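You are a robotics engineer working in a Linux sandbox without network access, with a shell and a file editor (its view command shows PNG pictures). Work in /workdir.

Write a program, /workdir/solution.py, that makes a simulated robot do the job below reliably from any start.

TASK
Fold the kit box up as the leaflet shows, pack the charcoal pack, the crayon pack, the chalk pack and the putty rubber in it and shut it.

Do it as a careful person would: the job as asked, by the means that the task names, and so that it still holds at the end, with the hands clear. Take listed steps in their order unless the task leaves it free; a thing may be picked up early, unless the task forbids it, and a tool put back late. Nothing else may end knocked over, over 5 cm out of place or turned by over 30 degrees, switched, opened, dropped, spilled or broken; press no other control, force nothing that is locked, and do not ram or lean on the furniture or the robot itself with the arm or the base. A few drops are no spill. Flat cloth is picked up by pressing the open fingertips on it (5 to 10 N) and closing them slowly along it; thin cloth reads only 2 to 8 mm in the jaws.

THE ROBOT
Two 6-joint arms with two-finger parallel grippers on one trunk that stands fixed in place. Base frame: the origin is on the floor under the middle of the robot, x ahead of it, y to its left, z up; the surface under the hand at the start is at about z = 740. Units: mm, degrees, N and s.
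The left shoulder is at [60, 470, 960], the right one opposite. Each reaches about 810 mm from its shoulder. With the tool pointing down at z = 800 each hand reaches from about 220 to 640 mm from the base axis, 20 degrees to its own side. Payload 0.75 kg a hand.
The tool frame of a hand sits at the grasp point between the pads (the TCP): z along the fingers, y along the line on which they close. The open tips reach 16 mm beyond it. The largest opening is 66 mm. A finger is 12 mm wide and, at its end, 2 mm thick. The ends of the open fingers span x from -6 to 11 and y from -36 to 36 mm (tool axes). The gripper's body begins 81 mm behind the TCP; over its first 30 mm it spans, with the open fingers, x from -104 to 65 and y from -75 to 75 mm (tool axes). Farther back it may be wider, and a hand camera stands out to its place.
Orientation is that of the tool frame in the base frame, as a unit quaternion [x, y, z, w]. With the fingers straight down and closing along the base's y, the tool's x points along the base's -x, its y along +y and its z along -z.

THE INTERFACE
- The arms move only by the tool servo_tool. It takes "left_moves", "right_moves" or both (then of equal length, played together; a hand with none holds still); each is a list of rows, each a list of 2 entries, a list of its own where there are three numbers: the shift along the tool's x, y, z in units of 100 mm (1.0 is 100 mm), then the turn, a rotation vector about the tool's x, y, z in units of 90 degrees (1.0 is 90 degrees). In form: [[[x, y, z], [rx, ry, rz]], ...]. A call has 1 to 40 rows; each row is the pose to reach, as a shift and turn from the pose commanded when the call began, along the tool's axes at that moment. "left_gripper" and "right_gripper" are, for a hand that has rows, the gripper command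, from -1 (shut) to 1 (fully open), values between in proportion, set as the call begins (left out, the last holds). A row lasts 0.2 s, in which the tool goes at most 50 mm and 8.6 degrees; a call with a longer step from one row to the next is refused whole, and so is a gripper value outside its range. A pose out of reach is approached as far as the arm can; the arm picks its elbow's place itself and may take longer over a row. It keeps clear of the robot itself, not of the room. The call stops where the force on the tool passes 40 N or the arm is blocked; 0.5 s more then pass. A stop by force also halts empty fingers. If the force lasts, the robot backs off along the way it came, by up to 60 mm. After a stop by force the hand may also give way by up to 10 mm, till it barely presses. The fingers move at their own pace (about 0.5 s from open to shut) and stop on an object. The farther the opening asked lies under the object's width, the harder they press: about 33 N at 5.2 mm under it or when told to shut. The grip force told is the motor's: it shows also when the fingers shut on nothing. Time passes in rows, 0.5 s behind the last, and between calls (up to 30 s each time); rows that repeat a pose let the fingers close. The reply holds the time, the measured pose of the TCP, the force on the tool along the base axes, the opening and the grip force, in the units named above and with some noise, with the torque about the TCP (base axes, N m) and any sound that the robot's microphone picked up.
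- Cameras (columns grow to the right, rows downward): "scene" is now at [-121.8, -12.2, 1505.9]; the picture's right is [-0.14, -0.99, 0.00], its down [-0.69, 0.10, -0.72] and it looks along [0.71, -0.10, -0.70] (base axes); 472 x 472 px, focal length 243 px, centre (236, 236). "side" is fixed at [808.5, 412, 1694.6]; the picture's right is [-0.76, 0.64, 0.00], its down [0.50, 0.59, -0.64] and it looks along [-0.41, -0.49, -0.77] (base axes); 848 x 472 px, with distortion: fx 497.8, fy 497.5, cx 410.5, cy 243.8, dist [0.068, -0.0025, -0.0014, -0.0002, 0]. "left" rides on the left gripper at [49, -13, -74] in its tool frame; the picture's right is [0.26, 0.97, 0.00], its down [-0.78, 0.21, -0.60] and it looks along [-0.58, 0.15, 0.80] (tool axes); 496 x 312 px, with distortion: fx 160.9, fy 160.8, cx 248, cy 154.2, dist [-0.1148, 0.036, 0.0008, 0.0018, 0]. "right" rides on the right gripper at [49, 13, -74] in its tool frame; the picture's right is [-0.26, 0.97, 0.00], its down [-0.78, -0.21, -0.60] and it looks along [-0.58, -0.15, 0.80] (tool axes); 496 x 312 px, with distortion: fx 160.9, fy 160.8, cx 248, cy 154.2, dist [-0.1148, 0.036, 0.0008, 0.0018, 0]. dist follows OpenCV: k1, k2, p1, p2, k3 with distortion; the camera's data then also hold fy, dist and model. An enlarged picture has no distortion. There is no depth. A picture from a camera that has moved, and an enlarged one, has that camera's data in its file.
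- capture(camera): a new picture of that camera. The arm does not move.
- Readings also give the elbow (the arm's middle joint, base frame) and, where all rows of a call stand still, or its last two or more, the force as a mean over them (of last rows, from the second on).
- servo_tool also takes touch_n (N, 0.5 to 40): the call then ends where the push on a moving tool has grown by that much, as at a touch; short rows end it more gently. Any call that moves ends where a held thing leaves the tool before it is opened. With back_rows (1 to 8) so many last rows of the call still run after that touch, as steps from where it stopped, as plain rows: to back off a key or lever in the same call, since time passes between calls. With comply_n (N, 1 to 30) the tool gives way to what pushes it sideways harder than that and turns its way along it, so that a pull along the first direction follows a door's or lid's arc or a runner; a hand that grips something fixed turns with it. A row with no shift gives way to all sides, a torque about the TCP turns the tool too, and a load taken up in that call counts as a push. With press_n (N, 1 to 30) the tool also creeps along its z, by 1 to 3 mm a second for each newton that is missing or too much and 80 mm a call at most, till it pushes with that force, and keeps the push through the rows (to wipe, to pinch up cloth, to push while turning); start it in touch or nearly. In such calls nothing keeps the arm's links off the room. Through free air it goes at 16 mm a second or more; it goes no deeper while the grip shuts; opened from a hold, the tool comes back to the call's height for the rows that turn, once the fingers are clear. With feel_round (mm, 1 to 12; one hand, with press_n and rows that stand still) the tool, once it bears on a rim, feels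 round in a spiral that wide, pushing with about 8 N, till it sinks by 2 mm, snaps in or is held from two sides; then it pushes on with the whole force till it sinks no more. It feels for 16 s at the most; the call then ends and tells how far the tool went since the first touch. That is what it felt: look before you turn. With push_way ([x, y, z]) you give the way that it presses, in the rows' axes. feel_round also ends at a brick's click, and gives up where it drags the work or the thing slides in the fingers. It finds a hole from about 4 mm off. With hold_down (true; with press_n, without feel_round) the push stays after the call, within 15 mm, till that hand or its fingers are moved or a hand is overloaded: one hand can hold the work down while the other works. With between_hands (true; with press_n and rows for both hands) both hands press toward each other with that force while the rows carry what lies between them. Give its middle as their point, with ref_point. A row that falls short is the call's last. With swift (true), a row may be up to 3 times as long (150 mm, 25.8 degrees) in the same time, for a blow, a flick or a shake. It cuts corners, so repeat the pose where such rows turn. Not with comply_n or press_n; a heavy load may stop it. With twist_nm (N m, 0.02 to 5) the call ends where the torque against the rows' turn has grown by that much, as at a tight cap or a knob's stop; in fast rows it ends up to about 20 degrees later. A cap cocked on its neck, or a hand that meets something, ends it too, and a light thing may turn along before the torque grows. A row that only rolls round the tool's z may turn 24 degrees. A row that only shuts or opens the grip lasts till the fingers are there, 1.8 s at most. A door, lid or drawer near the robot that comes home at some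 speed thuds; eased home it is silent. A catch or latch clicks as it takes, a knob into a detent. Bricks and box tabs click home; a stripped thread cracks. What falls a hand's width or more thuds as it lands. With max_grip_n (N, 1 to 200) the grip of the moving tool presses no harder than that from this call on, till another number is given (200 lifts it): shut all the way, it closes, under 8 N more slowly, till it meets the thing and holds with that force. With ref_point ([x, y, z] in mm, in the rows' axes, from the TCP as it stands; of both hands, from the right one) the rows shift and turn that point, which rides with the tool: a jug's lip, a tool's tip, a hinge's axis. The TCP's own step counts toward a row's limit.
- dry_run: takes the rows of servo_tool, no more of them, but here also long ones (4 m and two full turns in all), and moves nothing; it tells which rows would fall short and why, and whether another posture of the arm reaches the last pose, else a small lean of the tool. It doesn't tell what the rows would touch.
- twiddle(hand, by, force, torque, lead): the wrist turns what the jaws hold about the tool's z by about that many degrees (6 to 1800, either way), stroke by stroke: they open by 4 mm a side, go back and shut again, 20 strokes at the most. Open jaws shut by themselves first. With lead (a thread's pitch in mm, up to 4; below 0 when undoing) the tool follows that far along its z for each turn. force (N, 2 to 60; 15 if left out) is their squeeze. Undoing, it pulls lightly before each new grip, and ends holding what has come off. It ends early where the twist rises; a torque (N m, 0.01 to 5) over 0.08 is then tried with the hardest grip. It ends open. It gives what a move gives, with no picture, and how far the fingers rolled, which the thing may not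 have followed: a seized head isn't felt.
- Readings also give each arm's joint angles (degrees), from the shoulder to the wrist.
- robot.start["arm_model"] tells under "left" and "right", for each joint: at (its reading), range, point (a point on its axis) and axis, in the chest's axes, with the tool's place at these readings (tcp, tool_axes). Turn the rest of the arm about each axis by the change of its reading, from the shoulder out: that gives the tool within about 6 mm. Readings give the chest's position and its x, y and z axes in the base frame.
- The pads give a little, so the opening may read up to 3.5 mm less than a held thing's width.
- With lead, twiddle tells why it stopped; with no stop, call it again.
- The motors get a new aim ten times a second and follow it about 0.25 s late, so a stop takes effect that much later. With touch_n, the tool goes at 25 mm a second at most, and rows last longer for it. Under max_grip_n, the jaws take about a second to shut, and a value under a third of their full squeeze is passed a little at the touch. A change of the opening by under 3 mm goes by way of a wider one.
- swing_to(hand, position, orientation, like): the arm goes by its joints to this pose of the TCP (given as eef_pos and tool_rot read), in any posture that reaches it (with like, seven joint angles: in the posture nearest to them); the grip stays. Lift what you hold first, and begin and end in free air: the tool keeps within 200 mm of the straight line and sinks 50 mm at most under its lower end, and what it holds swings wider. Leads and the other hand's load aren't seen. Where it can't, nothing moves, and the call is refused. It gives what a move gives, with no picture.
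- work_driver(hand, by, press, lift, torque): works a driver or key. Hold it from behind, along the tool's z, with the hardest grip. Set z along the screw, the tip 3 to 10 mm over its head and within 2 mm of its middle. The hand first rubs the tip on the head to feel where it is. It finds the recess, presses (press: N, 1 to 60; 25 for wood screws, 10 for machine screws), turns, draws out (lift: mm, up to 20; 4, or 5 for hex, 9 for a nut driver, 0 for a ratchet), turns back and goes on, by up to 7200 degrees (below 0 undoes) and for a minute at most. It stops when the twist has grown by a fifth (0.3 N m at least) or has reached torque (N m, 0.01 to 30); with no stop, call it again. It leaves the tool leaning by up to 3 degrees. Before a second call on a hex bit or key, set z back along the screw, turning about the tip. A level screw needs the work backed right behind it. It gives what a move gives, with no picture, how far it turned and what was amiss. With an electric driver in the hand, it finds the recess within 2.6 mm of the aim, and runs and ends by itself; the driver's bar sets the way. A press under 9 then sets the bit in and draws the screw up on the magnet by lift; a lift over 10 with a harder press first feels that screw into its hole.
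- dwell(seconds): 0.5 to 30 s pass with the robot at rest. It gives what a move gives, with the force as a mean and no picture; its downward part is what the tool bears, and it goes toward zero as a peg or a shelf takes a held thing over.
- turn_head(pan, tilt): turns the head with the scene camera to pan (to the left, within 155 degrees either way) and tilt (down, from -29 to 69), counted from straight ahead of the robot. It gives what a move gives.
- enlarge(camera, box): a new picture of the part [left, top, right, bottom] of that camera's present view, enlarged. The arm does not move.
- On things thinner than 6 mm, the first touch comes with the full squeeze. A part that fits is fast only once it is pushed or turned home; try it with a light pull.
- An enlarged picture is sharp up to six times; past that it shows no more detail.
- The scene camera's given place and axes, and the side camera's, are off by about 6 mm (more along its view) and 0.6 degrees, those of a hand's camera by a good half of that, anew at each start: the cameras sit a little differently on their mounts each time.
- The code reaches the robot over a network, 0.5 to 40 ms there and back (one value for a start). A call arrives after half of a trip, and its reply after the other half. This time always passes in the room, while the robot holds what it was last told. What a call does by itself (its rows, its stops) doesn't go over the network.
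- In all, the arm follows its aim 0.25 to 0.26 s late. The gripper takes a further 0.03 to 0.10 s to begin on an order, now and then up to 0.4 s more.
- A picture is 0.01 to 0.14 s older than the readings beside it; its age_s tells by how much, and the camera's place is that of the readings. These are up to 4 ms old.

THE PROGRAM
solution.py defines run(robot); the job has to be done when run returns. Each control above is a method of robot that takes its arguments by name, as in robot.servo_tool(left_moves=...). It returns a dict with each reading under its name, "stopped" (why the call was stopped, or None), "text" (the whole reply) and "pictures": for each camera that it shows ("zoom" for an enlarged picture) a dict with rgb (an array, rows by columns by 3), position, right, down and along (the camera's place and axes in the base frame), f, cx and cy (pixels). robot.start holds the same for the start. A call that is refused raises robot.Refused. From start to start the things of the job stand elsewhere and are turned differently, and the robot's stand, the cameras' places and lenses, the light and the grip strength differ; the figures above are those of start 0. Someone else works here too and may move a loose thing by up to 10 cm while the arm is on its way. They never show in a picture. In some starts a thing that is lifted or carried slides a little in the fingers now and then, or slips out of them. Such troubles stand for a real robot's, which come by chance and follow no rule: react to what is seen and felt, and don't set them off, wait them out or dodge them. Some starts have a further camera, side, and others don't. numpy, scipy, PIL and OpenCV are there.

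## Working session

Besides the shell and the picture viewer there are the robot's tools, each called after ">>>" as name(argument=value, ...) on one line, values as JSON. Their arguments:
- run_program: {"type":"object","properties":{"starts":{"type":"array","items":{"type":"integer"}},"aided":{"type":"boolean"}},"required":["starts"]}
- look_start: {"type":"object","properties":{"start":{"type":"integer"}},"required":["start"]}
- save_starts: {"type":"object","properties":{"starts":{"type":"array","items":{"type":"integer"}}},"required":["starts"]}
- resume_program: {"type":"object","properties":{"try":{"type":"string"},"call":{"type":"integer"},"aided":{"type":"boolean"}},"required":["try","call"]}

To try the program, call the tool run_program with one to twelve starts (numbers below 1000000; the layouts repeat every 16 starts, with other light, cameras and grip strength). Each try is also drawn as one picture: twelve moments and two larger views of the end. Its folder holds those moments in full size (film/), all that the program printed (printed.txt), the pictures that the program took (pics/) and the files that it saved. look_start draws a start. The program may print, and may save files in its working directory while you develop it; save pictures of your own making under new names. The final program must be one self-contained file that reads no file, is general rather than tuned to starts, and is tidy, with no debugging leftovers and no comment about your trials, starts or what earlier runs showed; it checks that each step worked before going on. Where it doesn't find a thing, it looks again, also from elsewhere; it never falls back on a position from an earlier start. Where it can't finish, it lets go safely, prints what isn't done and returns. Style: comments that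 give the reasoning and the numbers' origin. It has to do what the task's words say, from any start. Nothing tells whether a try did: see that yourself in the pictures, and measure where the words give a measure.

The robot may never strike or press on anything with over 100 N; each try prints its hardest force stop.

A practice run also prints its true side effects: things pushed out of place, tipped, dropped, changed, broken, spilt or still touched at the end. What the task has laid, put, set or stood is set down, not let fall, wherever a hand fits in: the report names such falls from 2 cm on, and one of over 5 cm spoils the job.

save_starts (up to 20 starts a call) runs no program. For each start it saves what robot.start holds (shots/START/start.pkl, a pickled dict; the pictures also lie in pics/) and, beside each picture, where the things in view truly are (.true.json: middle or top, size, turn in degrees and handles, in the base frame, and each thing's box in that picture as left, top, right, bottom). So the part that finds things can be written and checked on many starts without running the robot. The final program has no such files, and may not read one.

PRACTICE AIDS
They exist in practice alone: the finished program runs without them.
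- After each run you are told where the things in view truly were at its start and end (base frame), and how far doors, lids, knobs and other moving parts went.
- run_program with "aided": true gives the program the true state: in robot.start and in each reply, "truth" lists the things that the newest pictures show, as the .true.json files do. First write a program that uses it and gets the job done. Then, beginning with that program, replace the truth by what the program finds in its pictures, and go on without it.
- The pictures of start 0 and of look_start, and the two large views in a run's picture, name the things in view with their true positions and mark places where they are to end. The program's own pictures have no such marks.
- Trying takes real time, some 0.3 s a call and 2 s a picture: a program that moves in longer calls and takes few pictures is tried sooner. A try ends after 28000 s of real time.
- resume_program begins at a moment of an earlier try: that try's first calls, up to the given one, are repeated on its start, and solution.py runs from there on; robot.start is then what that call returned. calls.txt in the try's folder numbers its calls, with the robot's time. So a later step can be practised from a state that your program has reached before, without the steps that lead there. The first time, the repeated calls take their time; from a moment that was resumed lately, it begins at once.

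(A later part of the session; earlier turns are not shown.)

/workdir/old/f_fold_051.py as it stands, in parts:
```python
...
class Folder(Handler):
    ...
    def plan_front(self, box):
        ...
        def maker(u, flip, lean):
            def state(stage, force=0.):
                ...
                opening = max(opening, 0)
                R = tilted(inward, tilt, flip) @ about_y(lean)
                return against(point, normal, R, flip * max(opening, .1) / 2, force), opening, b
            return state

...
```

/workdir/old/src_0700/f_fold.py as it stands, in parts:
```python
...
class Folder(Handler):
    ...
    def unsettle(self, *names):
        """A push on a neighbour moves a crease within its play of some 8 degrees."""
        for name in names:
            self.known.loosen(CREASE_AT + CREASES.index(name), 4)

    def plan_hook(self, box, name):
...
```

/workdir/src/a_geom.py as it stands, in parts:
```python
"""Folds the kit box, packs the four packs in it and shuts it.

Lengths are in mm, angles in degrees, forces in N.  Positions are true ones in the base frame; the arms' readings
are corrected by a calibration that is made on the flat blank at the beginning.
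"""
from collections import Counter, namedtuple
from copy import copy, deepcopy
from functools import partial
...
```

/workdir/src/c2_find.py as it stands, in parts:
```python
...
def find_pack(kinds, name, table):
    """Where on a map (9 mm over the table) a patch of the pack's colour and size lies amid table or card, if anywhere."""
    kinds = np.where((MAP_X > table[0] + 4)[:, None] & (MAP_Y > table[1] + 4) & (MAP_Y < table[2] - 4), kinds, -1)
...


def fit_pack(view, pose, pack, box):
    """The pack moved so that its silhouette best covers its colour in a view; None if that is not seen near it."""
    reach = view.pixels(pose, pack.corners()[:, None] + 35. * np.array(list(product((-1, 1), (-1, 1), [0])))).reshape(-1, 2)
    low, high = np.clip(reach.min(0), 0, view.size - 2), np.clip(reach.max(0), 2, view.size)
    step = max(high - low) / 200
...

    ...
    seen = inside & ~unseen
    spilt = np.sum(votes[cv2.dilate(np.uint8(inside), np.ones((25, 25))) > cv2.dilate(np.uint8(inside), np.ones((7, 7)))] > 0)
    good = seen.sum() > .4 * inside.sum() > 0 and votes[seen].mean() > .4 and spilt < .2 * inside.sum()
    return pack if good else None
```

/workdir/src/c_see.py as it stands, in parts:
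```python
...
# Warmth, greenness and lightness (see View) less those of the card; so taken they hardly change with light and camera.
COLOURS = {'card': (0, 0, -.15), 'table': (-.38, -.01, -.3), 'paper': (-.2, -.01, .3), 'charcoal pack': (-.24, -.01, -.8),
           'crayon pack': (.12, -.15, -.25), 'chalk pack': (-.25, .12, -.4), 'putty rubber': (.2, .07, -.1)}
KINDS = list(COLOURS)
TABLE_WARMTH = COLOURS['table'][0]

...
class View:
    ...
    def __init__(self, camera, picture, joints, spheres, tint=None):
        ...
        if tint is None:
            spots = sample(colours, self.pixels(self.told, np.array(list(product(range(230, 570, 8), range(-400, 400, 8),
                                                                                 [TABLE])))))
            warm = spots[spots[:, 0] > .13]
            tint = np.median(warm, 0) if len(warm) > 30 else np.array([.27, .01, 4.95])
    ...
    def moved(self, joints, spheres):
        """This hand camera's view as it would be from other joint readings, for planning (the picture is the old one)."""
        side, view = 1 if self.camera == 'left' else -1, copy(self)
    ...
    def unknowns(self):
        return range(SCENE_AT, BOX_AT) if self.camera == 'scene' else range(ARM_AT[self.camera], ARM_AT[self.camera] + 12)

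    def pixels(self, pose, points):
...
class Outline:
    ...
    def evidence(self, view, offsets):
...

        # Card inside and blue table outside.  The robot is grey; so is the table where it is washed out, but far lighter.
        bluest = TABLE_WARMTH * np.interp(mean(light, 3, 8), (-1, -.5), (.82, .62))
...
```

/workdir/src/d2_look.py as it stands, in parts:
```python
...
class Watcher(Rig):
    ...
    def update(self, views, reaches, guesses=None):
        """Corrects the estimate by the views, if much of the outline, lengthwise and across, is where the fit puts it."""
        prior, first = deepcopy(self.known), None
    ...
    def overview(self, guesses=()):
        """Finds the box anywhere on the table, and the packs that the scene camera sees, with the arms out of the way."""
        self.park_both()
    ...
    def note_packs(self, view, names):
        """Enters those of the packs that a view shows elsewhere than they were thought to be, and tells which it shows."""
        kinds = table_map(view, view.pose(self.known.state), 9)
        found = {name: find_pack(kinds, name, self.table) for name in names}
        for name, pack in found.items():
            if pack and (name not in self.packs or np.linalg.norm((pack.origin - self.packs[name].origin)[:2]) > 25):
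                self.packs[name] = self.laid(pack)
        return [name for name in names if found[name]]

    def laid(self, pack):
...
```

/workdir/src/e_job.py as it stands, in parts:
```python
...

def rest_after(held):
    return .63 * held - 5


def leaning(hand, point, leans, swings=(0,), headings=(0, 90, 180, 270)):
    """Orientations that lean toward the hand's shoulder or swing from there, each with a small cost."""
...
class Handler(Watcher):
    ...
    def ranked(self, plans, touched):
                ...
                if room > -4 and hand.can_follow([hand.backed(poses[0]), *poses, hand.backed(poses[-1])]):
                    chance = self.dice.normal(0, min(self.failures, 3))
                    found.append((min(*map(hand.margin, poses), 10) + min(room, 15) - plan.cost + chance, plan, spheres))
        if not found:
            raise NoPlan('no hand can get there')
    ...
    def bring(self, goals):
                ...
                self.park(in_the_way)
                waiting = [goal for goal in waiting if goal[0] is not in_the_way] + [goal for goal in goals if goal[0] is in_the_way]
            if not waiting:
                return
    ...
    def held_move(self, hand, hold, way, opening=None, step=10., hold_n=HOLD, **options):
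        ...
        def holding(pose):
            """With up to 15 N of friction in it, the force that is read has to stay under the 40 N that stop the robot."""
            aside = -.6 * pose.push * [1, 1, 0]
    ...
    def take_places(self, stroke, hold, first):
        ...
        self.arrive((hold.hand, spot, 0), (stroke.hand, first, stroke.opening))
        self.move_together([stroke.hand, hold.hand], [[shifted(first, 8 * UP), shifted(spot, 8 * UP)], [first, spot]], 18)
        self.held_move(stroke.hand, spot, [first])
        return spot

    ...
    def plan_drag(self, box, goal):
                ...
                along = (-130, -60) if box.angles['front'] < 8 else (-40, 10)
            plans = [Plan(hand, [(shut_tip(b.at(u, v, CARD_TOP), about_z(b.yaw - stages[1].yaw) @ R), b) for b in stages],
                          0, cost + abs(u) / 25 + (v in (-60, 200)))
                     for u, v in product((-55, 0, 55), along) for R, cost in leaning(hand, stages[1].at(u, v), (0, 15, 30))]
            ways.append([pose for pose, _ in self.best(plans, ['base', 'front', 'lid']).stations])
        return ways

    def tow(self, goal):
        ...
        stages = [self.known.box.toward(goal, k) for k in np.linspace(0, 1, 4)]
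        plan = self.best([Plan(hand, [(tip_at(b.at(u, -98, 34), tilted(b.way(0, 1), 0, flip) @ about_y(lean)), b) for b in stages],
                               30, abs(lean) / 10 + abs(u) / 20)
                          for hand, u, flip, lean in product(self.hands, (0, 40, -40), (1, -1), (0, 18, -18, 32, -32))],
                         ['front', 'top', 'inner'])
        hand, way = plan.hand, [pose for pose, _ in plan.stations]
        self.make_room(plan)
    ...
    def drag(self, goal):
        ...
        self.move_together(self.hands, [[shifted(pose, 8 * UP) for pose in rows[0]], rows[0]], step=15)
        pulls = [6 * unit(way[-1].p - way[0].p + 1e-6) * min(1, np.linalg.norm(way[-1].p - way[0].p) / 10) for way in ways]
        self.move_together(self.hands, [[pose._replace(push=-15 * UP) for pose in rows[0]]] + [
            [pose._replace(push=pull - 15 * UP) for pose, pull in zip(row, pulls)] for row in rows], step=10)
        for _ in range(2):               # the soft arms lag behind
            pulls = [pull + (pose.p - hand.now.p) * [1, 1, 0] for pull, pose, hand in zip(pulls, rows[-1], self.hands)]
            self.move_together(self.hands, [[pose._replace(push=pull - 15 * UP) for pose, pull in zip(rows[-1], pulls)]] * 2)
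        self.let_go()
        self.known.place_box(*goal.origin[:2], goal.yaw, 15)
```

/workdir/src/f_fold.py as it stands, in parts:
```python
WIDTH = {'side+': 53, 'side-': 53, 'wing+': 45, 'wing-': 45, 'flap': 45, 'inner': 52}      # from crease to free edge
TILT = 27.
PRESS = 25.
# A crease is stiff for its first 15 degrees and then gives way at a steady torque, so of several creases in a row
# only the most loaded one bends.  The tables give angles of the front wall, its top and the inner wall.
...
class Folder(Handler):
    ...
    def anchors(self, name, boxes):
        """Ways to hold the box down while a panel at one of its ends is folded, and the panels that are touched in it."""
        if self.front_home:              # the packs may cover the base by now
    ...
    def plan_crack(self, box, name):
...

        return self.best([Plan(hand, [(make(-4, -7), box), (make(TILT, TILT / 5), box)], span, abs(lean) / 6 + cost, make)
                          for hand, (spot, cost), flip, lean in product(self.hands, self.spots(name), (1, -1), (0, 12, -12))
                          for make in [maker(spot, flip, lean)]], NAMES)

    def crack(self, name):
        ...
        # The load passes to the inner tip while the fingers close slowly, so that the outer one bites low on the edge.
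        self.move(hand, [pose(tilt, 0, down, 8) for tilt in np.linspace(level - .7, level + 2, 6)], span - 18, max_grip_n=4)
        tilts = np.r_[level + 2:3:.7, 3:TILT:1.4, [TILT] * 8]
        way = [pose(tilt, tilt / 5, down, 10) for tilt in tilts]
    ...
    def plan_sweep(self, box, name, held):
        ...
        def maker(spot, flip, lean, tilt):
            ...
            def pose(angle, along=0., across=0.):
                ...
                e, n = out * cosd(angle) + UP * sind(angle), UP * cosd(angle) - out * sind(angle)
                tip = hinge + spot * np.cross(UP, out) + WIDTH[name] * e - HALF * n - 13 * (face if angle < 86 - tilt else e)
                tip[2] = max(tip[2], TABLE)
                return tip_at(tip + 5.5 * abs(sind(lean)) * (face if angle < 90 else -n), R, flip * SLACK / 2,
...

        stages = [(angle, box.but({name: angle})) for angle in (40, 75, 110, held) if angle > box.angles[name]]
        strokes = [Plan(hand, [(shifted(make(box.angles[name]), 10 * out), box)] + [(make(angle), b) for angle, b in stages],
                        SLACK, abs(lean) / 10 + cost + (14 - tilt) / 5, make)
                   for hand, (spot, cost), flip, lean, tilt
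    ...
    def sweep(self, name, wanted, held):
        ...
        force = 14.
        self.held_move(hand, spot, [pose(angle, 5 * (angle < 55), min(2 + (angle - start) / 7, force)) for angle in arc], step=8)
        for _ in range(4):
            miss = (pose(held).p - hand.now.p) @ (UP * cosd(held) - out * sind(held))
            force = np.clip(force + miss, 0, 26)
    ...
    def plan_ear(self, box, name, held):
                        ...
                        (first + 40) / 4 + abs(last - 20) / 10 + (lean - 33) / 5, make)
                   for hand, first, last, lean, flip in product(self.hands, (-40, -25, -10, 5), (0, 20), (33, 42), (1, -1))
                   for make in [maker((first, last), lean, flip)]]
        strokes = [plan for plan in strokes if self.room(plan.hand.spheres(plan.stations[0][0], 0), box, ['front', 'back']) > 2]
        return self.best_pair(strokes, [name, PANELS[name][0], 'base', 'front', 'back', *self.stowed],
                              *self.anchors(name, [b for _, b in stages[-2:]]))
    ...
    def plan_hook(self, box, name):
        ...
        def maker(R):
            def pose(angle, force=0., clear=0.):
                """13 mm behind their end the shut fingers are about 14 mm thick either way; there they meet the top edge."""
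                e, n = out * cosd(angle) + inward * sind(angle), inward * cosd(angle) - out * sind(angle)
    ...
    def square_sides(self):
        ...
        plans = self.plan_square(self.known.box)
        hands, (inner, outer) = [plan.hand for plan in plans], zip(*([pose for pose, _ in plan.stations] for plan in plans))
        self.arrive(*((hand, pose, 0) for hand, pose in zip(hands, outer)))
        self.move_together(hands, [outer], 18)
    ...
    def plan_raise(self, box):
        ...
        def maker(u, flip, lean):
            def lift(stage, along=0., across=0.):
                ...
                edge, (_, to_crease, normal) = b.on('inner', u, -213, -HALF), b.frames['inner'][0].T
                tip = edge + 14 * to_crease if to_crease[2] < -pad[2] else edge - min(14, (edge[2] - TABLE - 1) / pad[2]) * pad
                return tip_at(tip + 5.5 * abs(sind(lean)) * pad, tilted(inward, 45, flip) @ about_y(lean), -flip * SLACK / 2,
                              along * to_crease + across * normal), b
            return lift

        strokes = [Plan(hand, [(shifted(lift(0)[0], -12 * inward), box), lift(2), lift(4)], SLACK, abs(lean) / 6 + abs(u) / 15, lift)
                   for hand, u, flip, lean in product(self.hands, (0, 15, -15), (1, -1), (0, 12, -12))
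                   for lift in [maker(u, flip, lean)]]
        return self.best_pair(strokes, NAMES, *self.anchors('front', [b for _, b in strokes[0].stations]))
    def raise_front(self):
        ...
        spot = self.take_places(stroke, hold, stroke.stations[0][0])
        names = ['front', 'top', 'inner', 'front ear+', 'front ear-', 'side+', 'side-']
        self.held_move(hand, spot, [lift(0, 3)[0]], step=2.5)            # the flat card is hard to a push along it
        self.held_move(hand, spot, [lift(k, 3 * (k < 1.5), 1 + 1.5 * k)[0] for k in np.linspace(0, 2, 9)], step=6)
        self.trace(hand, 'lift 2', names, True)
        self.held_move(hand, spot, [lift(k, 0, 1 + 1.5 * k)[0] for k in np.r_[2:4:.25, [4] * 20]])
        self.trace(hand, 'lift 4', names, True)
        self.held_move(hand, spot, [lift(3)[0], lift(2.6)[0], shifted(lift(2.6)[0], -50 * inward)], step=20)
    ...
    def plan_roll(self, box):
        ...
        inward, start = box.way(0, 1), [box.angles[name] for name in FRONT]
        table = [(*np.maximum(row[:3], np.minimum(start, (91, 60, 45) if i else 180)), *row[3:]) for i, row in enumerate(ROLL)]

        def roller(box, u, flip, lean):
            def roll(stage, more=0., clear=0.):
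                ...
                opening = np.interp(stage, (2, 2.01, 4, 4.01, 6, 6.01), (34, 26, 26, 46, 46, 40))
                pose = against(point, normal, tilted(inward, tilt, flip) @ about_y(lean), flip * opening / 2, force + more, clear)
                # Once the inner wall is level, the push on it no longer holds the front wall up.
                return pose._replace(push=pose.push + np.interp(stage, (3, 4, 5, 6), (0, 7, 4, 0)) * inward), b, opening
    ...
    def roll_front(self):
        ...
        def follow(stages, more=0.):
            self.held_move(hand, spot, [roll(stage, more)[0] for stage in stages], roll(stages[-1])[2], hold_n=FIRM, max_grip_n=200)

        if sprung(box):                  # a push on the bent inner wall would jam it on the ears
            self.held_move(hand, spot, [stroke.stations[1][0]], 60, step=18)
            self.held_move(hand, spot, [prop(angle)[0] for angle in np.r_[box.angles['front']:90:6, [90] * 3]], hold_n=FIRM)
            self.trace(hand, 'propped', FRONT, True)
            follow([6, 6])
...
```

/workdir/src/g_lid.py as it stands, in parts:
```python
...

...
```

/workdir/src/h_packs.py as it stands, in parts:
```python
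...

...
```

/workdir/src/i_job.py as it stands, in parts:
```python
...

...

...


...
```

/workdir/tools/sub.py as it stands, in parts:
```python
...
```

```bash
cd /workdir && cp -r src old/src_0850 && cat > /tmp/e3.py <<'EOF'
exec(open('/workdir/tools/sub.py').read())
Q='"""'
sub('a_geom.py', '''"""Folds the kit box, packs the four packs in it and shuts it.

Lengths''', '''"""Folds the kit box, packs the four packs in it and shuts it.

The order is the leaflet's: sides, ears, the double front wall, the lid's wings and flap; then the packs and the lid.
After every step a model of the box is fitted to new pictures, and the next step is chosen by the crease angles that
are seen, so that a step that has not worked is done again.

Lengths''')
sub('c2_find.py',
'''Where on a map (9 mm over the table) a patch of the pack's colour and size lies amid table or card, if anywhere.''',
'''Where on a map (9 mm over the table) a patch of the pack's colour and size lies amid table or card.''',
'''    reach = view.pixels(pose, pack.corners()[:, None] + 35. * np.array(list(product((-1, 1), (-1, 1), [0])))).reshape(-1, 2)
''', '''    around = np.array(list(product((-35., 35.), (-35., 35.), [0])))
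    reach = view.pixels(pose, pack.corners()[:, None] + around).reshape(-1, 2)
''',
'''    spilt = np.sum(votes[cv2.dilate(np.uint8(inside), np.ones((25, 25))) > cv2.dilate(np.uint8(inside), np.ones((7, 7)))] > 0)
''', '''    ring = cv2.dilate(np.uint8(inside), np.ones((25, 25))) > cv2.dilate(np.uint8(inside), np.ones((7, 7)))
    spilt = np.sum(votes[ring] > 0)
''')
sub('c_see.py',
'''COLOURS = {'card': (0, 0, -.15), 'table': (-.38, -.01, -.3), 'paper': (-.2, -.01, .3), 'charcoal pack': (-.24, -.01, -.8),
           'crayon pack': (.12, -.15, -.25), 'chalk pack': (-.25, .12, -.4), 'putty rubber': (.2, .07, -.1)}
''', '''COLOURS = {'card': (0, 0, -.15), 'table': (-.38, -.01, -.3), 'paper': (-.2, -.01, .3),
           'charcoal pack': (-.24, -.01, -.8), 'crayon pack': (.12, -.15, -.25), 'chalk pack': (-.25, .12, -.4),
           'putty rubber': (.2, .07, -.1)}
''',
'''            spots = sample(colours, self.pixels(self.told, np.array(list(product(range(230, 570, 8), range(-400, 400, 8),
                                                                                 [TABLE])))))
''', '''            middle = np.array(list(product(range(230, 570, 8), range(-400, 400, 8), [TABLE])))
            spots = sample(colours, self.pixels(self.told, middle))
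''',
"This hand camera's view as it would be from other joint readings, for planning (the picture is the old one).",
"This hand camera's view as it would be from other joint readings, for planning (with the old picture).",
'''        return range(SCENE_AT, BOX_AT) if self.camera == 'scene' else range(ARM_AT[self.camera], ARM_AT[self.camera] + 12)
''', '''        """The places in the state on which this camera's pose depends."""
        if self.camera == 'scene':
            return range(SCENE_AT, BOX_AT)
        return range(ARM_AT[self.camera], ARM_AT[self.camera] + 12)
''',
"# Card inside and blue table outside.  The robot is grey; so is the table where it is washed out, but far lighter.",
"# Card inside and blue table outside.  The robot is grey; so is the table in a glare, but far lighter.")
sub('d2_look.py',
"Corrects the estimate by the views, if much of the outline, lengthwise and across, is where the fit puts it.",
"Corrects the estimate by the views, if much of the outline, lengthwise and across, fits the result.",
"Finds the box anywhere on the table, and the packs that the scene camera sees, with the arms out of the way.",
"With the arms out of the way, finds the box anywhere on the table, and the packs that are in sight.",
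"Enters those of the packs that a view shows elsewhere than they were thought to be, and tells which it shows.",
"Enters those of the packs that a view shows elsewhere than they were thought to be.",
'''        found = {name: find_pack(kinds, name, self.table) for name in names}
        for name, pack in found.items():
''', '''        for name in names:
            pack = find_pack(kinds, name, self.table)
''', '''        return [name for name in names if found[name]]
''', '',
'''                box = self.known.box
                self.packs.update({name: Pack(name, box.at(*place), box.yaw + yaw) for name, (place, yaw) in self.stowed.items()})
''', '''                for name, (place, yaw) in self.stowed.items():
                    self.packs[name] = Pack(name, self.known.box.at(*place), self.known.box.yaw + yaw)
''')
sub('e_job.py',
'''def rest_after(held):
    return .63 * held - 5


''', '',
'''                    chance = self.dice.normal(0, min(self.failures, 3))
                    found.append((min(*map(hand.margin, poses), 10) + min(room, 15) - plan.cost + chance, plan, spheres))
''', '''                    worth = min(*map(hand.margin, poses), 10) + min(room, 15) - plan.cost
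                    found.append((worth + self.dice.normal(0, min(self.failures, 3)), plan, spheres))
''',
'''                waiting = [goal for goal in waiting if goal[0] is not in_the_way] + [goal for goal in goals if goal[0] is in_the_way]
''', '''                waiting = ([goal for goal in waiting if goal[0] is not in_the_way]
                           + [goal for goal in goals if goal[0] is in_the_way])
''',
"With up to 15 N of friction in it, the force that is read has to stay under the 40 N that stop the robot.",
"The force that is read, with up to 15 N of friction in it, has to stay under the robot's 40 N stop.",
'''        self.move_together([stroke.hand, hold.hand], [[shifted(first, 8 * UP), shifted(spot, 8 * UP)], [first, spot]], 18)
''', '''        self.move_together([stroke.hand, hold.hand],
                           [[shifted(first, 8 * UP), shifted(spot, 8 * UP)], [first, spot]], step=18)
''',
'''            plans = [Plan(hand, [(shut_tip(b.at(u, v, CARD_TOP), about_z(b.yaw - stages[1].yaw) @ R), b) for b in stages],
                          0, cost + abs(u) / 25 + (v in (-60, 200)))
                     for u, v in product((-55, 0, 55), along) for R, cost in leaning(hand, stages[1].at(u, v), (0, 15, 30))]
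''', '''            plans = [Plan(hand, [(shut_tip(b.at(u, v, CARD_TOP), about_z(b.yaw - stages[1].yaw) @ R), b)
                                 for b in stages], 0, cost + abs(u) / 25 + (v in (-60, 200)))
                     for u, v in product((-55, 0, 55), along)
                     for R, cost in leaning(hand, stages[1].at(u, v), (0, 15, 30))]
''',
'''        plan = self.best([Plan(hand, [(tip_at(b.at(u, -98, 34), tilted(b.way(0, 1), 0, flip) @ about_y(lean)), b) for b in stages],
                               30, abs(lean) / 10 + abs(u) / 20)
                          for hand, u, flip, lean in product(self.hands, (0, 40, -40), (1, -1), (0, 18, -18, 32, -32))],
                         ['front', 'top', 'inner'])
''', '''        plans = [Plan(hand, [(tip_at(b.at(u, -98, 34), tilted(b.way(0, 1), 0, flip) @ about_y(lean)), b)
                             for b in stages], 30, abs(lean) / 10 + abs(u) / 20)
                 for hand, u, flip, lean in product(self.hands, (0, 40, -40), (1, -1), (0, 18, -18, 32, -32))]
        plan = self.best(plans, ['front', 'top', 'inner'])
''',
'''        pulls = [6 * unit(way[-1].p - way[0].p + 1e-6) * min(1, np.linalg.norm(way[-1].p - way[0].p) / 10) for way in ways]
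        self.move_together(self.hands, [[pose._replace(push=-15 * UP) for pose in rows[0]]] + [
            [pose._replace(push=pull - 15 * UP) for pose, pull in zip(row, pulls)] for row in rows], step=10)
''', '''
        def pulling(row, pulls):
            """Under 15 N from each hand, the card takes about 6 N a hand to slide."""
            return [pose._replace(push=pull - 15 * UP) for pose, pull in zip(row, pulls)]

        shifts = [way[-1].p - way[0].p for way in ways]
        pulls = [6 * shift / max(np.linalg.norm(shift), 10) for shift in shifts]
        self.move_together(self.hands, [pulling(rows[0], (0, 0))] + [pulling(row, pulls) for row in rows], step=10)
''',
'''            self.move_together(self.hands, [[pose._replace(push=pull - 15 * UP) for pose, pull in zip(rows[-1], pulls)]] * 2)
''', '''            self.move_together(self.hands, [pulling(rows[-1], pulls)] * 2)
''')
sub('f_fold.py',
'''TILT = 27.
PRESS = 25.
''', '''TILT, PRESS = 27., 25.                               # the tool's tilt and its press on the card in a crack
''',
"Ways to hold the box down while a panel at one of its ends is folded, and the panels that are touched in it.",
"Ways to hold the box down while a panel at one of its ends is folded, and the panels that they touch.",
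'''        return self.best([Plan(hand, [(make(-4, -7), box), (make(TILT, TILT / 5), box)], span, abs(lean) / 6 + cost, make)
                          for hand, (spot, cost), flip, lean in product(self.hands, self.spots(name), (1, -1), (0, 12, -12))
                          for make in [maker(spot, flip, lean)]], NAMES)
''', '''        plans = [Plan(hand, [(make(-4, -7), box), (make(TILT, TILT / 5), box)], span, abs(lean) / 6 + cost, make)
                 for hand, (spot, cost), flip, lean in product(self.hands, self.spots(name), (1, -1), (0, 12, -12))
                 for make in [maker(spot, flip, lean)]]
        return self.best(plans, NAMES)
''',
'''        self.move(hand, [pose(tilt, 0, down, 8) for tilt in np.linspace(level - .7, level + 2, 6)], span - 18, max_grip_n=4)
''', '''        way = [pose(tilt, 0, down, 8) for tilt in np.linspace(level - .7, level + 2, 6)]
        self.move(hand, way, span - 18, max_grip_n=4)
''',
'''                tip = hinge + spot * np.cross(UP, out) + WIDTH[name] * e - HALF * n - 13 * (face if angle < 86 - tilt else e)
''', '''                edge = hinge + spot * np.cross(UP, out) + WIDTH[name] * e - HALF * n
                tip = edge - 13 * (face if angle < 86 - tilt else e)
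''',
'''        stages = [(angle, box.but({name: angle})) for angle in (40, 75, 110, held) if angle > box.angles[name]]
        strokes = [Plan(hand, [(shifted(make(box.angles[name]), 10 * out), box)] + [(make(angle), b) for angle, b in stages],
''', '''        start = box.angles[name]
        stages = [(angle, box.but({name: angle})) for angle in (40, 75, 110, held) if angle > start]
        strokes = [Plan(hand, [(shifted(make(start), 10 * out), box)] + [(make(angle), b) for angle, b in stages],
''',
'''        self.held_move(hand, spot, [pose(angle, 5 * (angle < 55), min(2 + (angle - start) / 7, force)) for angle in arc], step=8)
        for _ in range(4):
''', '''        way = [pose(angle, 5 * (angle < 55), min(2 + (angle - start) / 7, force)) for angle in arc]
        self.held_move(hand, spot, way, step=8)
        for _ in range(4):               # the crease creeps; the arm gives way by about 1 mm a newton
''',
'''                   for hand, first, last, lean, flip in product(self.hands, (-40, -25, -10, 5), (0, 20), (33, 42), (1, -1))
''', '''                   for hand, first, last, lean, flip
                   in product(self.hands, (-40, -25, -10, 5), (0, 20), (33, 42), (1, -1))
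''',
'''        strokes = [plan for plan in strokes if self.room(plan.hand.spheres(plan.stations[0][0], 0), box, ['front', 'back']) > 2]
''', '''        # The fingers have to come down behind the ear without touching it.
        strokes = [plan for plan in strokes
                   if self.room(plan.hand.spheres(plan.stations[0][0], 0), box, ['front', 'back']) > 2]
''',
"13 mm behind their end the shut fingers are about 14 mm thick either way; there they meet the top edge.",
"The shut fingers meet the top edge 13 mm behind their end, where they are some 14 mm thick.",
'''        hands, (inner, outer) = [plan.hand for plan in plans], zip(*([pose for pose, _ in plan.stations] for plan in plans))
''', '''        hands = [plan.hand for plan in plans]
        inner, outer = zip(*([pose for pose, _ in plan.stations] for plan in plans))
''',
'''                tip = edge + 14 * to_crease if to_crease[2] < -pad[2] else edge - min(14, (edge[2] - TABLE - 1) / pad[2]) * pad
                return tip_at(tip + 5.5 * abs(sind(lean)) * pad, tilted(inward, 45, flip) @ about_y(lean), -flip * SLACK / 2,
                              along * to_crease + across * normal), b
''', '''                # The tip reaches 14 mm past the edge, or to the table; along the wall once that is steeper than the pad.
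                past = 14 * to_crease if to_crease[2] < -pad[2] else -min(14, (edge[2] - TABLE - 1) / pad[2]) * pad
                return tip_at(edge + past + 5.5 * abs(sind(lean)) * pad, tilted(inward, 45, flip) @ about_y(lean),
                              -flip * SLACK / 2, along * to_crease + across * normal), b
''',
'''lift(2), lift(4)], SLACK, abs(lean) / 6 + abs(u) / 15, lift)
''', '''lift(2), lift(4)],
                        SLACK, abs(lean) / 6 + abs(u) / 15, lift)
''',
'''        names = ['front', 'top', 'inner', 'front ear+', 'front ear-', 'side+', 'side-']
''', '', "'lift 2', names,", "'lift 2', FRONT,", "'lift 4', names,", "'lift 4', FRONT,",
'''        table = [(*np.maximum(row[:3], np.minimum(start, (91, 60, 45) if i else 180)), *row[3:]) for i, row in enumerate(ROLL)]
''', '''        table = [(*np.maximum(row[:3], np.minimum(start, (91, 60, 45) if i else 180)), *row[3:])
                 for i, row in enumerate(ROLL)]
''',
'''                pose = against(point, normal, tilted(inward, tilt, flip) @ about_y(lean), flip * opening / 2, force + more, clear)
''', '''                R = tilted(inward, tilt, flip) @ about_y(lean)
                pose = against(point, normal, R, flip * opening / 2, force + more, clear)
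''',
'''            self.held_move(hand, spot, [roll(stage, more)[0] for stage in stages], roll(stages[-1])[2], hold_n=FIRM, max_grip_n=200)
''', '''            way = [roll(stage, more)[0] for stage in stages]
            self.held_move(hand, spot, way, roll(stages[-1])[2], hold_n=FIRM, max_grip_n=200)
''',
'''            self.held_move(hand, spot, [prop(angle)[0] for angle in np.r_[box.angles['front']:90:6, [90] * 3]], hold_n=FIRM)
''', '''            angles = np.r_[box.angles['front']:90:6, [90] * 3]
            self.held_move(hand, spot, [prop(angle)[0] for angle in angles], hold_n=FIRM)
''',
'''        go([pinch(-93.5, 6, 24, 0, 18)] * 4 + [pinch(-93.5, 6, 24, 10, 22)] * 8 + [pinch(-93.5, 3, 24, 14, 22)] * 6, 24, step=6)
''', '''        go([pinch(-93.5, 6, 24, 0, 18)] * 4 + [pinch(-93.5, 6, 24, 10, 22)] * 8 + [pinch(-93.5, 3, 24, 14, 22)] * 6,
           24, step=6)
''')
sub('g_lid.py',
'''range(min(int(first) + 1, 4), 5)], 0, abs(lean) / 10 + abs(u) / 30, make)
''', '''range(min(int(first) + 1, 4), 5)],
                        0, abs(lean) / 10 + abs(u) / 30, make)
''',
'''make(90, 64, 8)[:2]], 64, abs(lean) / 6, make)
''', '''make(90, 64, 8)[:2]],
                      64, abs(lean) / 6, make)
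''',
'''tucks[0].stations[0][1])], 45, abs(tilt - 30) / 5)
''', '''tucks[0].stations[0][1])],
                      45, abs(tilt - 30) / 5)
''',
"Brings the open fingers from the front wall round the lid's front edge, and takes it down between two angles.",
"Brings the open fingers from the front wall round the lid's front edge, and takes it down to an angle.")
sub('h_packs.py',
"The grip across a pack that also lets the hand lay it down at one of the goals (pack, cost), either way round.",
"The grip on a pack that also lets the hand lay it down at one of the goals (pack, cost), either way round.",
'''        plans = []
        for hand, axis, flip, lean, off in product(self.hands, (1, 0), (1, -1), (0, 10, -10, 20, -20, 32, -32), (0, .18, -.18)):
            tip = pack.origin + off * pack.size[1 - axis] * pack.axes[:, 1 - axis] + (4 + 5.5 * abs(sind(lean))) * UP
''', '''        plans, leans = [], (0, 10, -10, 20, -20, 32, -32)
        for hand, axis, flip, lean, off in product(self.hands, (1, 0), (1, -1), leans, (0, .18, -.18)):
            tip = pack.origin + off * pack.size[1 - axis] * pack.axes[:, 1 - axis] + (4 + 5.5 * abs(sind(lean))) * UP
''',
'''                plans += [Plan(hand, [(take, box), (put, box)], pack.size[axis] + 6,
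                               cost + abs(lean) / 5 + 10 * abs(off) + self.in_box(put.p) * abs(box.local(put.p)[0]) / 5, laid)
''', '''                more = abs(lean) / 5 + 10 * abs(off)
                plans += [Plan(hand, [(take, box), (put, box)], pack.size[axis] + 6,
                               cost + more + self.in_box(put.p) * abs(box.local(put.p)[0]) / 5, laid)
''',
'''        return self.best(plans, [pack.name, 'base', 'lid', 'front', 'top', 'inner'][:6 if box.angles['front'] < 8 else 3])
''', '''        return self.best(plans, [pack.name, 'base', 'lid', *(FRONT if box.angles['front'] < 8 else ())])
''',
'''        width = min((size for size in pack.size[:2] if abs(size - width) < 10), key=lambda size: abs(size - 1.5 - hand.width))
''', '''        width = min((size for size in pack.size[:2] if abs(size - width) < 10),
                    key=lambda size: abs(size - 1.5 - hand.width))
''',
"Goes slowly down to a pose (at the end of a way, if given), and makes sure that nothing has held the hand up.",
"Goes slowly down to a pose (after a way, if given), and makes sure that nothing has held the hand up.")
sub('i_job.py',
'''FRONT_STATES = [dict(zip(FRONT, angles)) for angles in ((0, 0, 6), (42, 1, 10), (50, 53, 50), (90, 80, 100), (90, 90, 90))]
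''', '''FRONT_STATES = [dict(zip(FRONT, angles))
                for angles in ((0, 0, 6), (42, 1, 10), (50, 53, 50), (90, 80, 100), (90, 90, 90))]
''',
"# Where the base best lies (x, and y toward its front) for both arms to reach all of the blank, and later all of the box.",
"# Where the base best lies (x, and y toward its front) for both arms to reach all of the blank, and later of the box.",
'''        self.seatings, self.step, self.home = 0, None, FOLDING_PLACE
''', '''        self.seatings, self.step, self.home = 0, None, FOLDING_PLACE
        self.undone = ['find the box']
''',
'''                steps.append(Step('hook ' + name, creases, partial(self.plan_hook, name=name), partial(self.hook_ear, name)))
''', '''                steps.append(Step('hook ' + name, creases, partial(self.plan_hook, name=name),
                                  partial(self.hook_ear, name)))
''',
"# The wall soon springs open if its tabs are not in, so after four seatings it counts without the two clicks.",
"# The wall soon springs open if its tabs are not in, so after four seatings it counts without two clicks.",
'''        if box.angles['front'] + box.angles['inner'] < 4.5 and self.tries['crack inner'] < 2 * self.tries['raise the front'] + 3:
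''', '''        flat = box.angles['front'] + box.angles['inner'] < 4.5       # no fingertip gets under an edge lower than 4 mm
        if flat and self.tries['crack inner'] < 2 * self.tries['raise the front'] + 3:
''',
'''        return [Step('nudge ' + name, [name], partial(self.plan_ear, name=name, held=104), partial(self.nudge, name))
                for name in ('back ear+', 'back ear-') if angles[name] < 80 + 5 * lifts and self.tries['nudge ' + name] <= lifts
                ] or [Step('lift the lid', ['back', 'lid'], self.plan_lift, self.lift_lid)]
''', '''        nudges = [Step('nudge ' + name, [name], partial(self.plan_ear, name=name, held=104), partial(self.nudge, name))
                  for name in ('back ear+', 'back ear-')
                  if angles[name] < 80 + 5 * lifts and self.tries['nudge ' + name] <= lifts]
        return nudges or [Step('lift the lid', ['back', 'lid'], self.plan_lift, self.lift_lid)]
''',
'''            steps = (self.panel_steps(['side+', 'side-']) or self.panel_steps([name for name in CREASES if 'ear' in name])
                     or self.front_steps())
''', '''            ears = [name for name in CREASES if 'ear' in name]
            steps = self.panel_steps(['side+', 'side-']) or self.panel_steps(ears) or self.front_steps()
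''',
'''                    self.move(hand, [hand.in_reach(shifted(hand.aim, shift * unit(UP - .5 * hand.aim.R[:, 2])))], max_grip_n=200)
''', '''                    away = shift * unit(UP - .5 * hand.aim.R[:, 2])
                    self.move(hand, [hand.in_reach(shifted(hand.aim, away))], max_grip_n=200)
''',
'''            self.look(LID_STATES if self.packed else [] if self.front_home or not self.tries['crack inner'] else FRONT_STATES)
''', '''            at_front = self.tries['crack inner'] and not self.front_home
            self.look(LID_STATES if self.packed else FRONT_STATES if at_front else [])
''',
"        self.left = [step.name for step in steps]", "        self.undone = [step.name for step in steps]",
"        self.left, troubles = ['find the box'], 0\n", "        troubles = 0\n",
'''        print('Not done: %s, and what comes after that.' % ', '.join(self.left) if self.left else 'The box is packed and shut.')
''', '''        if self.undone:
            print('Not done: %s, and what comes after that.' % ', '.join(self.undone))
        else:
            print('The box is packed and shut.')
''')
import re,glob
fs=sorted(glob.glob('/workdir/src/*.py'))
for i,f in enumerate(fs):
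    s=open(f).read().strip('\n'); s=re.sub(r'\n{4,}','\n\n\n',s)
    open(f,'w').write(('\n\n' if i else '')+s+'\n')
EOF
python /tmp/e3.py; tools/build.sh; awk 'length>120 {print FNR": "length": "$0}' solution.py; grep -n "note_packs\|self.left" solution.py | head; wc -l solution.py
```

```text
1642: 121:                 # The tip reaches 14 mm past the edge, or to the table; along the wall once that is steeper than the pad.
1137:                self.note_packs(view, [name for name in PACKS if name not in self.stowed])
1141:    def note_packs(self, view, names):
1964:                self.note_packs(self.picture(hand.name), [name])
2456 solution.py
```

```bash
cd /workdir && for f in runs/07[789]_*/trace.txt; do if grep -q "^The box is packed" $f; then echo -n "${f:5:12} "; grep " home:" $f | tail -1 | sed 's/.*home: //; s/ w .* g [0-9]*//' | tr '\n' ' '; grep "look" $f | tail -1 | grep -o "| back [0-9?/]*\|| lid [0-9?/]*" | tr '\n' ' '; echo; fi; done | cut -c1-130
```

```text
077_start418 e [ 1. -2. -4.] F [-2.  2.  4.] back=90 lid=91 flap=89 | back  | back  | back 89/88 | lid 89/91 
077_start419 e [-1. -1. -3.] F [2. 1. 3.] back=90 lid=91 flap=89 | back  | back  | back 88/88 | lid 90/91 
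077_start420 e [ 0. -2. -4.] F [1. 0. 4.] back=90 lid=91 flap=89 | back  | back  
077_start422 e [ 1. -1. -4.] F [ 1. -1.  3.] back=90 lid=91 flap=89 | back  | back 88/88 | lid 91/91 
077_start425 e [ 0. -1. -4.] F [ 3. -1.  3.] back=90 lid=91 flap=90 | back  | back  | back 88/88 | lid 90/90 
077_start427 e [ 2. -2. -4.] F [ 0. -0.  4.] back=90 lid=91 flap=90 | back  | back  | back 89/88 | lid 89/91 
077_start428 e [ 1. -1. -4.] F [-2.  2.  3.] back=90 lid=91 flap=89 | back  | back  | back 88/88 | lid 91/91 
077_start429 e [ 2. -2. -4.] F [0. 0. 3.] back=90 lid=91 flap=89 | back  | back  | back 89/88 | lid 89/91 
077_start431 e [ 2.  1. -4.] F [-1.  1.  3.] back=90 lid=92 flap=89 | back  | back  | back 87/88 | lid 91/91 
078_start434 e [-0. -0. -3.] F [-1.  1.  3.] back=90 lid=91 flap=89 | back  | back  | back 89/88 | lid 90/91 
078_start435 e [-2. -1. -6.] F [2. 2. 5.] back=90 lid=92 flap=89 | back  | back  | back 89/88 | lid 90/91 
078_start437 e [ 1. -1. -3.] F [-6.  6. -2.] back=90 lid=76 flap=81 | back  | back  | back 95/45 | lid 84/41 
079_start449 e [ 0. -1. -4.] F [-1.  2.  4.] back=88 lid=93 flap=87 | back  | back  | back 89/88 | lid 89/93 
079_start450 e [ 1. -1. -4.] F [-1.  0.  4.] back=89 lid=92 flap=88 | back  | back  | back 89/88 | lid 89/92 
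079_start451 e [ 0. -1. -3.] F [1. 2. 4.] back=90 lid=90 flap=90 | back  | back  | back 89/87 | lid 89/90 
079_start453 e [ 1. -1. -4.] F [ 0. -1.  4.] back=90 lid=92 flap=88 | back  | back 88/88 | lid 91/92 
079_start454 e [ 2. -0. -4.] F [-1.  1.  4.] back=90 lid=91 flap=89 | back  | back 88/88 | lid 91/91 
079_start455 e [ 0. -1. -3.] F [-0.  1.  3.] back=90 lid=91 flap=89 | back  | back 89/? | lid 90/92 
079_start456 e [ 0. -1. -3.] F [0. 1. 3.] back=90 lid=91 flap=90 | back  | back 88/88 | lid 89/90 
079_start457 e [ 1. -1. -4.] F [-0.  2.  3.] back=89 lid=92 flap=88 | back  | back  | back 88/88 | lid 91/92 
079_start458 e [-0. -1. -2.] F [-0.  1.  4.] back=90 lid=91 flap=89 | back  | back  | back 88/88 | lid 91/91 
079_start459 e [ 1. -2. -2.] F [ 0. -1.  4.] back=90 lid=90 flap=90 | back  | back  | back 88/87 | lid 88/89 
079_start460 e [ 0. -0. -2.] F [-1.  1.  4.] back=89 lid=92 flap=88 | back  | back 88/88 | lid 91/92 
```

```bash
cd /workdir && cat > /tmp/e4.py <<'EOF'
exec(open('/workdir/tools/sub.py').read())
sub('f_fold.py', "# The tip reaches 14 mm past the edge, or to the table; along the wall once that is steeper than the pad.",
"# The tip reaches 14 mm past the edge or to the table, along the wall once that is steeper than the pad.")
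sub('g_lid.py', '''Presses a lid home that has stuck with its flap already behind the front wall.''',
'''Presses the lid level once its flap is behind the front wall; the flap's rubbing takes about 4 N.''',
"top._replace(push=-6 * UP)", "top._replace(push=-5 * UP)")
sub('i_job.py', '''        if angles['back'] > 80 and angles['back'] + angles['lid'] > 176:
            return []
        # Only the flap's rubbing on the inner wall keeps the lid from springing back to 60 degrees or less.
        if angles['back'] > 80 and angles['lid'] > 72 and self.tries['press the lid'] < 2 * self.tries['shut the lid']:
            return [Step('press the lid', LID, self.plan_home, self.press_lid)]
''', '''        # Unless the flap is in, the lid springs back to 60 degrees or less.  If it is, the lid still rises a little as
        # the back wall settles, so it is pressed once more in any case.
        if angles['back'] > 80 and angles['lid'] > 72:
            if self.tries['press the lid'] and angles['back'] + angles['lid'] > 176:
                return []
            if self.tries['press the lid'] < 3 * self.tries['shut the lid']:
                return [Step('press the lid', LID, self.plan_home, self.press_lid)]
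''', "            except Trouble as trouble:\n", "            except (Trouble, ValueError) as trouble:     # a fit to a picture that shows too little may have no solution\n")
EOF
python /tmp/e4.py; cat > tools/x1.py <<'EOF'
FIX = False
LIMIT_S = 2700

class Test(Dev):
    def advance(s):
        return s.t < LIMIT_S and s.tries['shut the lid'] < 4 and super().advance()

    def count_packs(s):
        super().count_packs()
        t = s.truth.get('kit box')
        if t:
            tb = Box(*t['centre'][:2], t['yaw'], {})
            for n in PACKS:
                u, v, _ = tb.local(Pack(n, np.r_[s.truth[n]['centre'][:2], 743], s.truth[n]['yaw']).corners()).T
                print('  ', n[:4], 'u%.0f..%.0f v%.0f..%.0f' % (u.min(), u.max(), v.min(), v.max()), n in s.stowed, end='')
            print()

    def low_way(s, hand, goal):
        way = super().low_way(hand, goal); print('low way', *[int(p.p[2] - hand.load.taken.p[2]) for p in way]); return way

    def tuck_lid(s, front, corner, first):
        if s.pick % 3 == 0 and not s.tries['ex abort']:
            s.tries['ex abort'] = 1; print('ABORTING SHUT')
            return super().tuck_lid(front, lambda lid, *a: corner(min(lid, 77 + (s.pick % 4) * 2), *a), first)
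        super().tuck_lid(front, corner, first)

@quiet
def run(robot):
    d = Test(robot)
    d.pick = int(abs(sum(robot.start['left_eef_pos']) + sum(robot.start['right_eef_pos'])) * 10) % 24
    print('pick', d.pick)
    d.work(); d.mark('end')
EOF
export OMP_NUM_THREADS=1 OPENBLAS_NUM_THREADS=1; tools/build.sh tools/dev.py tools/x1.py; timeout 550 python tools/mock2.py 3 2>&1 | tail; grep -v "confirm\|holder" /tmp/mock/trace.txt | tail -48 | cut -c1-130; grep -c . /tmp/mock/trace.txt
```

```text
mock ok, t= 1196.1999999999994 calls 683
[522] look [415. -60.] 0 | wing- 99/?
== 522 t=914 real=158 pack the putty rubber
drag to [404. -25.] -0
[540] look [405. -25.] 0
== 540 t=942 real=171 pack the putty rubber
[543] measure putt [ 372. -440.]
[546] r gripped putty rubber: e [ 0. -0.  0.] F [0. 0. 0.] w 39.0 g 0
low way 24 24 24 24 24 24 24 24 24 72 72 72 72 72 72 72
[550] r laid: e [-1. -1. -2.] F [0. 0. 0.] w 39.0 g 0
[554] measure putt [361. -67.]
== 554 t=965 real=173 pack the chalk pack
[556] measure chal [ 481. -440.]
[559] r gripped chalk pack: e [0. 0. 0.] F [0. 0. 0.] w 43.0 g 0
low way 24 24 24 24 24 24 24 72 72 72 72 72 72 72
[563] r laid: e [-1. -1. -2.] F [0. 0. 0.] w 43.0 g 0
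[567] measure chal [433. -67.]
== 567 t=984 real=174 pack the crayon pack
[570] measure cray [621. 513.]
[573] l gripped crayon pack: e [1. 0. 1.] F [0. 0. 0.] w 51.0 g 0
low way 24 24 24 24 24 24 24 24 48 72 72 72 72 72 72 30 30 30
[577] l laid: e [-1.  1. -3.] F [0. 0. 0.] w 51.0 g 0
[581] measure cray [392.  -5.]
== 581 t=1007 real=176 pack the charcoal pack
[583] measure char [487. 542.]
[586] l gripped charcoal pack: e [-0.  0.  0.] F [0. 0. 0.] w 35.0 g 0
low way 24 24 24 60 66 66 66 66 66 66 66 66 72 72 72 72 72
[590] l laid: e [-1.  1. -2.] F [0. 0. 0.] w 35.0 g 0
[594] measure char [404.  50.]
== 594 t=1027 real=177 count the packs
[602] look [405. -25.] -0 | back ear+ 91/?
== 602 t=1042 real=182 lift the lid
[611] l pinched: e [-1.  0. -0.] F [0. 0. 0.] w 0.0 g 0
[614] l lifted: e [-0.  0. -0.] F [0. 0. 0.] w 0.0 g 0
[626] look [405. -25.] 0 | back ear+ 93/? | back ear- 87/? | back 12/? | wing+ 102/?
== 626 t=1081 real=191 shut the lid
[636] l swung: e [-1.  0. -2.] F [0. 0. 0.] w 0.0 g 0
[640] r taken: e [-0. -0. -0.] F [0. 0. 0.] w 64.0 g 0
[644] l stop: e [ 0.  0. -0.] F [0. 0. 0.] w 45.0 g 0
[647] r bent: e [-0. -0. -0.] F [0. 0. 0.] w 42.2 g 0
[649] r tucked: e [-0. -0.  0.] F [0. 0. 0.] w 42.2 g 0
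[652] r opened: e [ 0. -0. -0.] F [0. 0. 0.] w 64.0 g 0
[654] r home: e [-1. -1. -3.] F [0. 0. 0.] w 64.0 g 0
[666] look [405. -24.] -0 | back 92/? | lid 93/?
== 666 t=1155 real=201 press the lid
[672] r pressed: e [-2. -2. -5.] F [0. 0. 0.] w 30.0 g 0
[681] look [405. -24.] -0
The box is packed and shut.
== 683 t=1196 real=206 end
165
```

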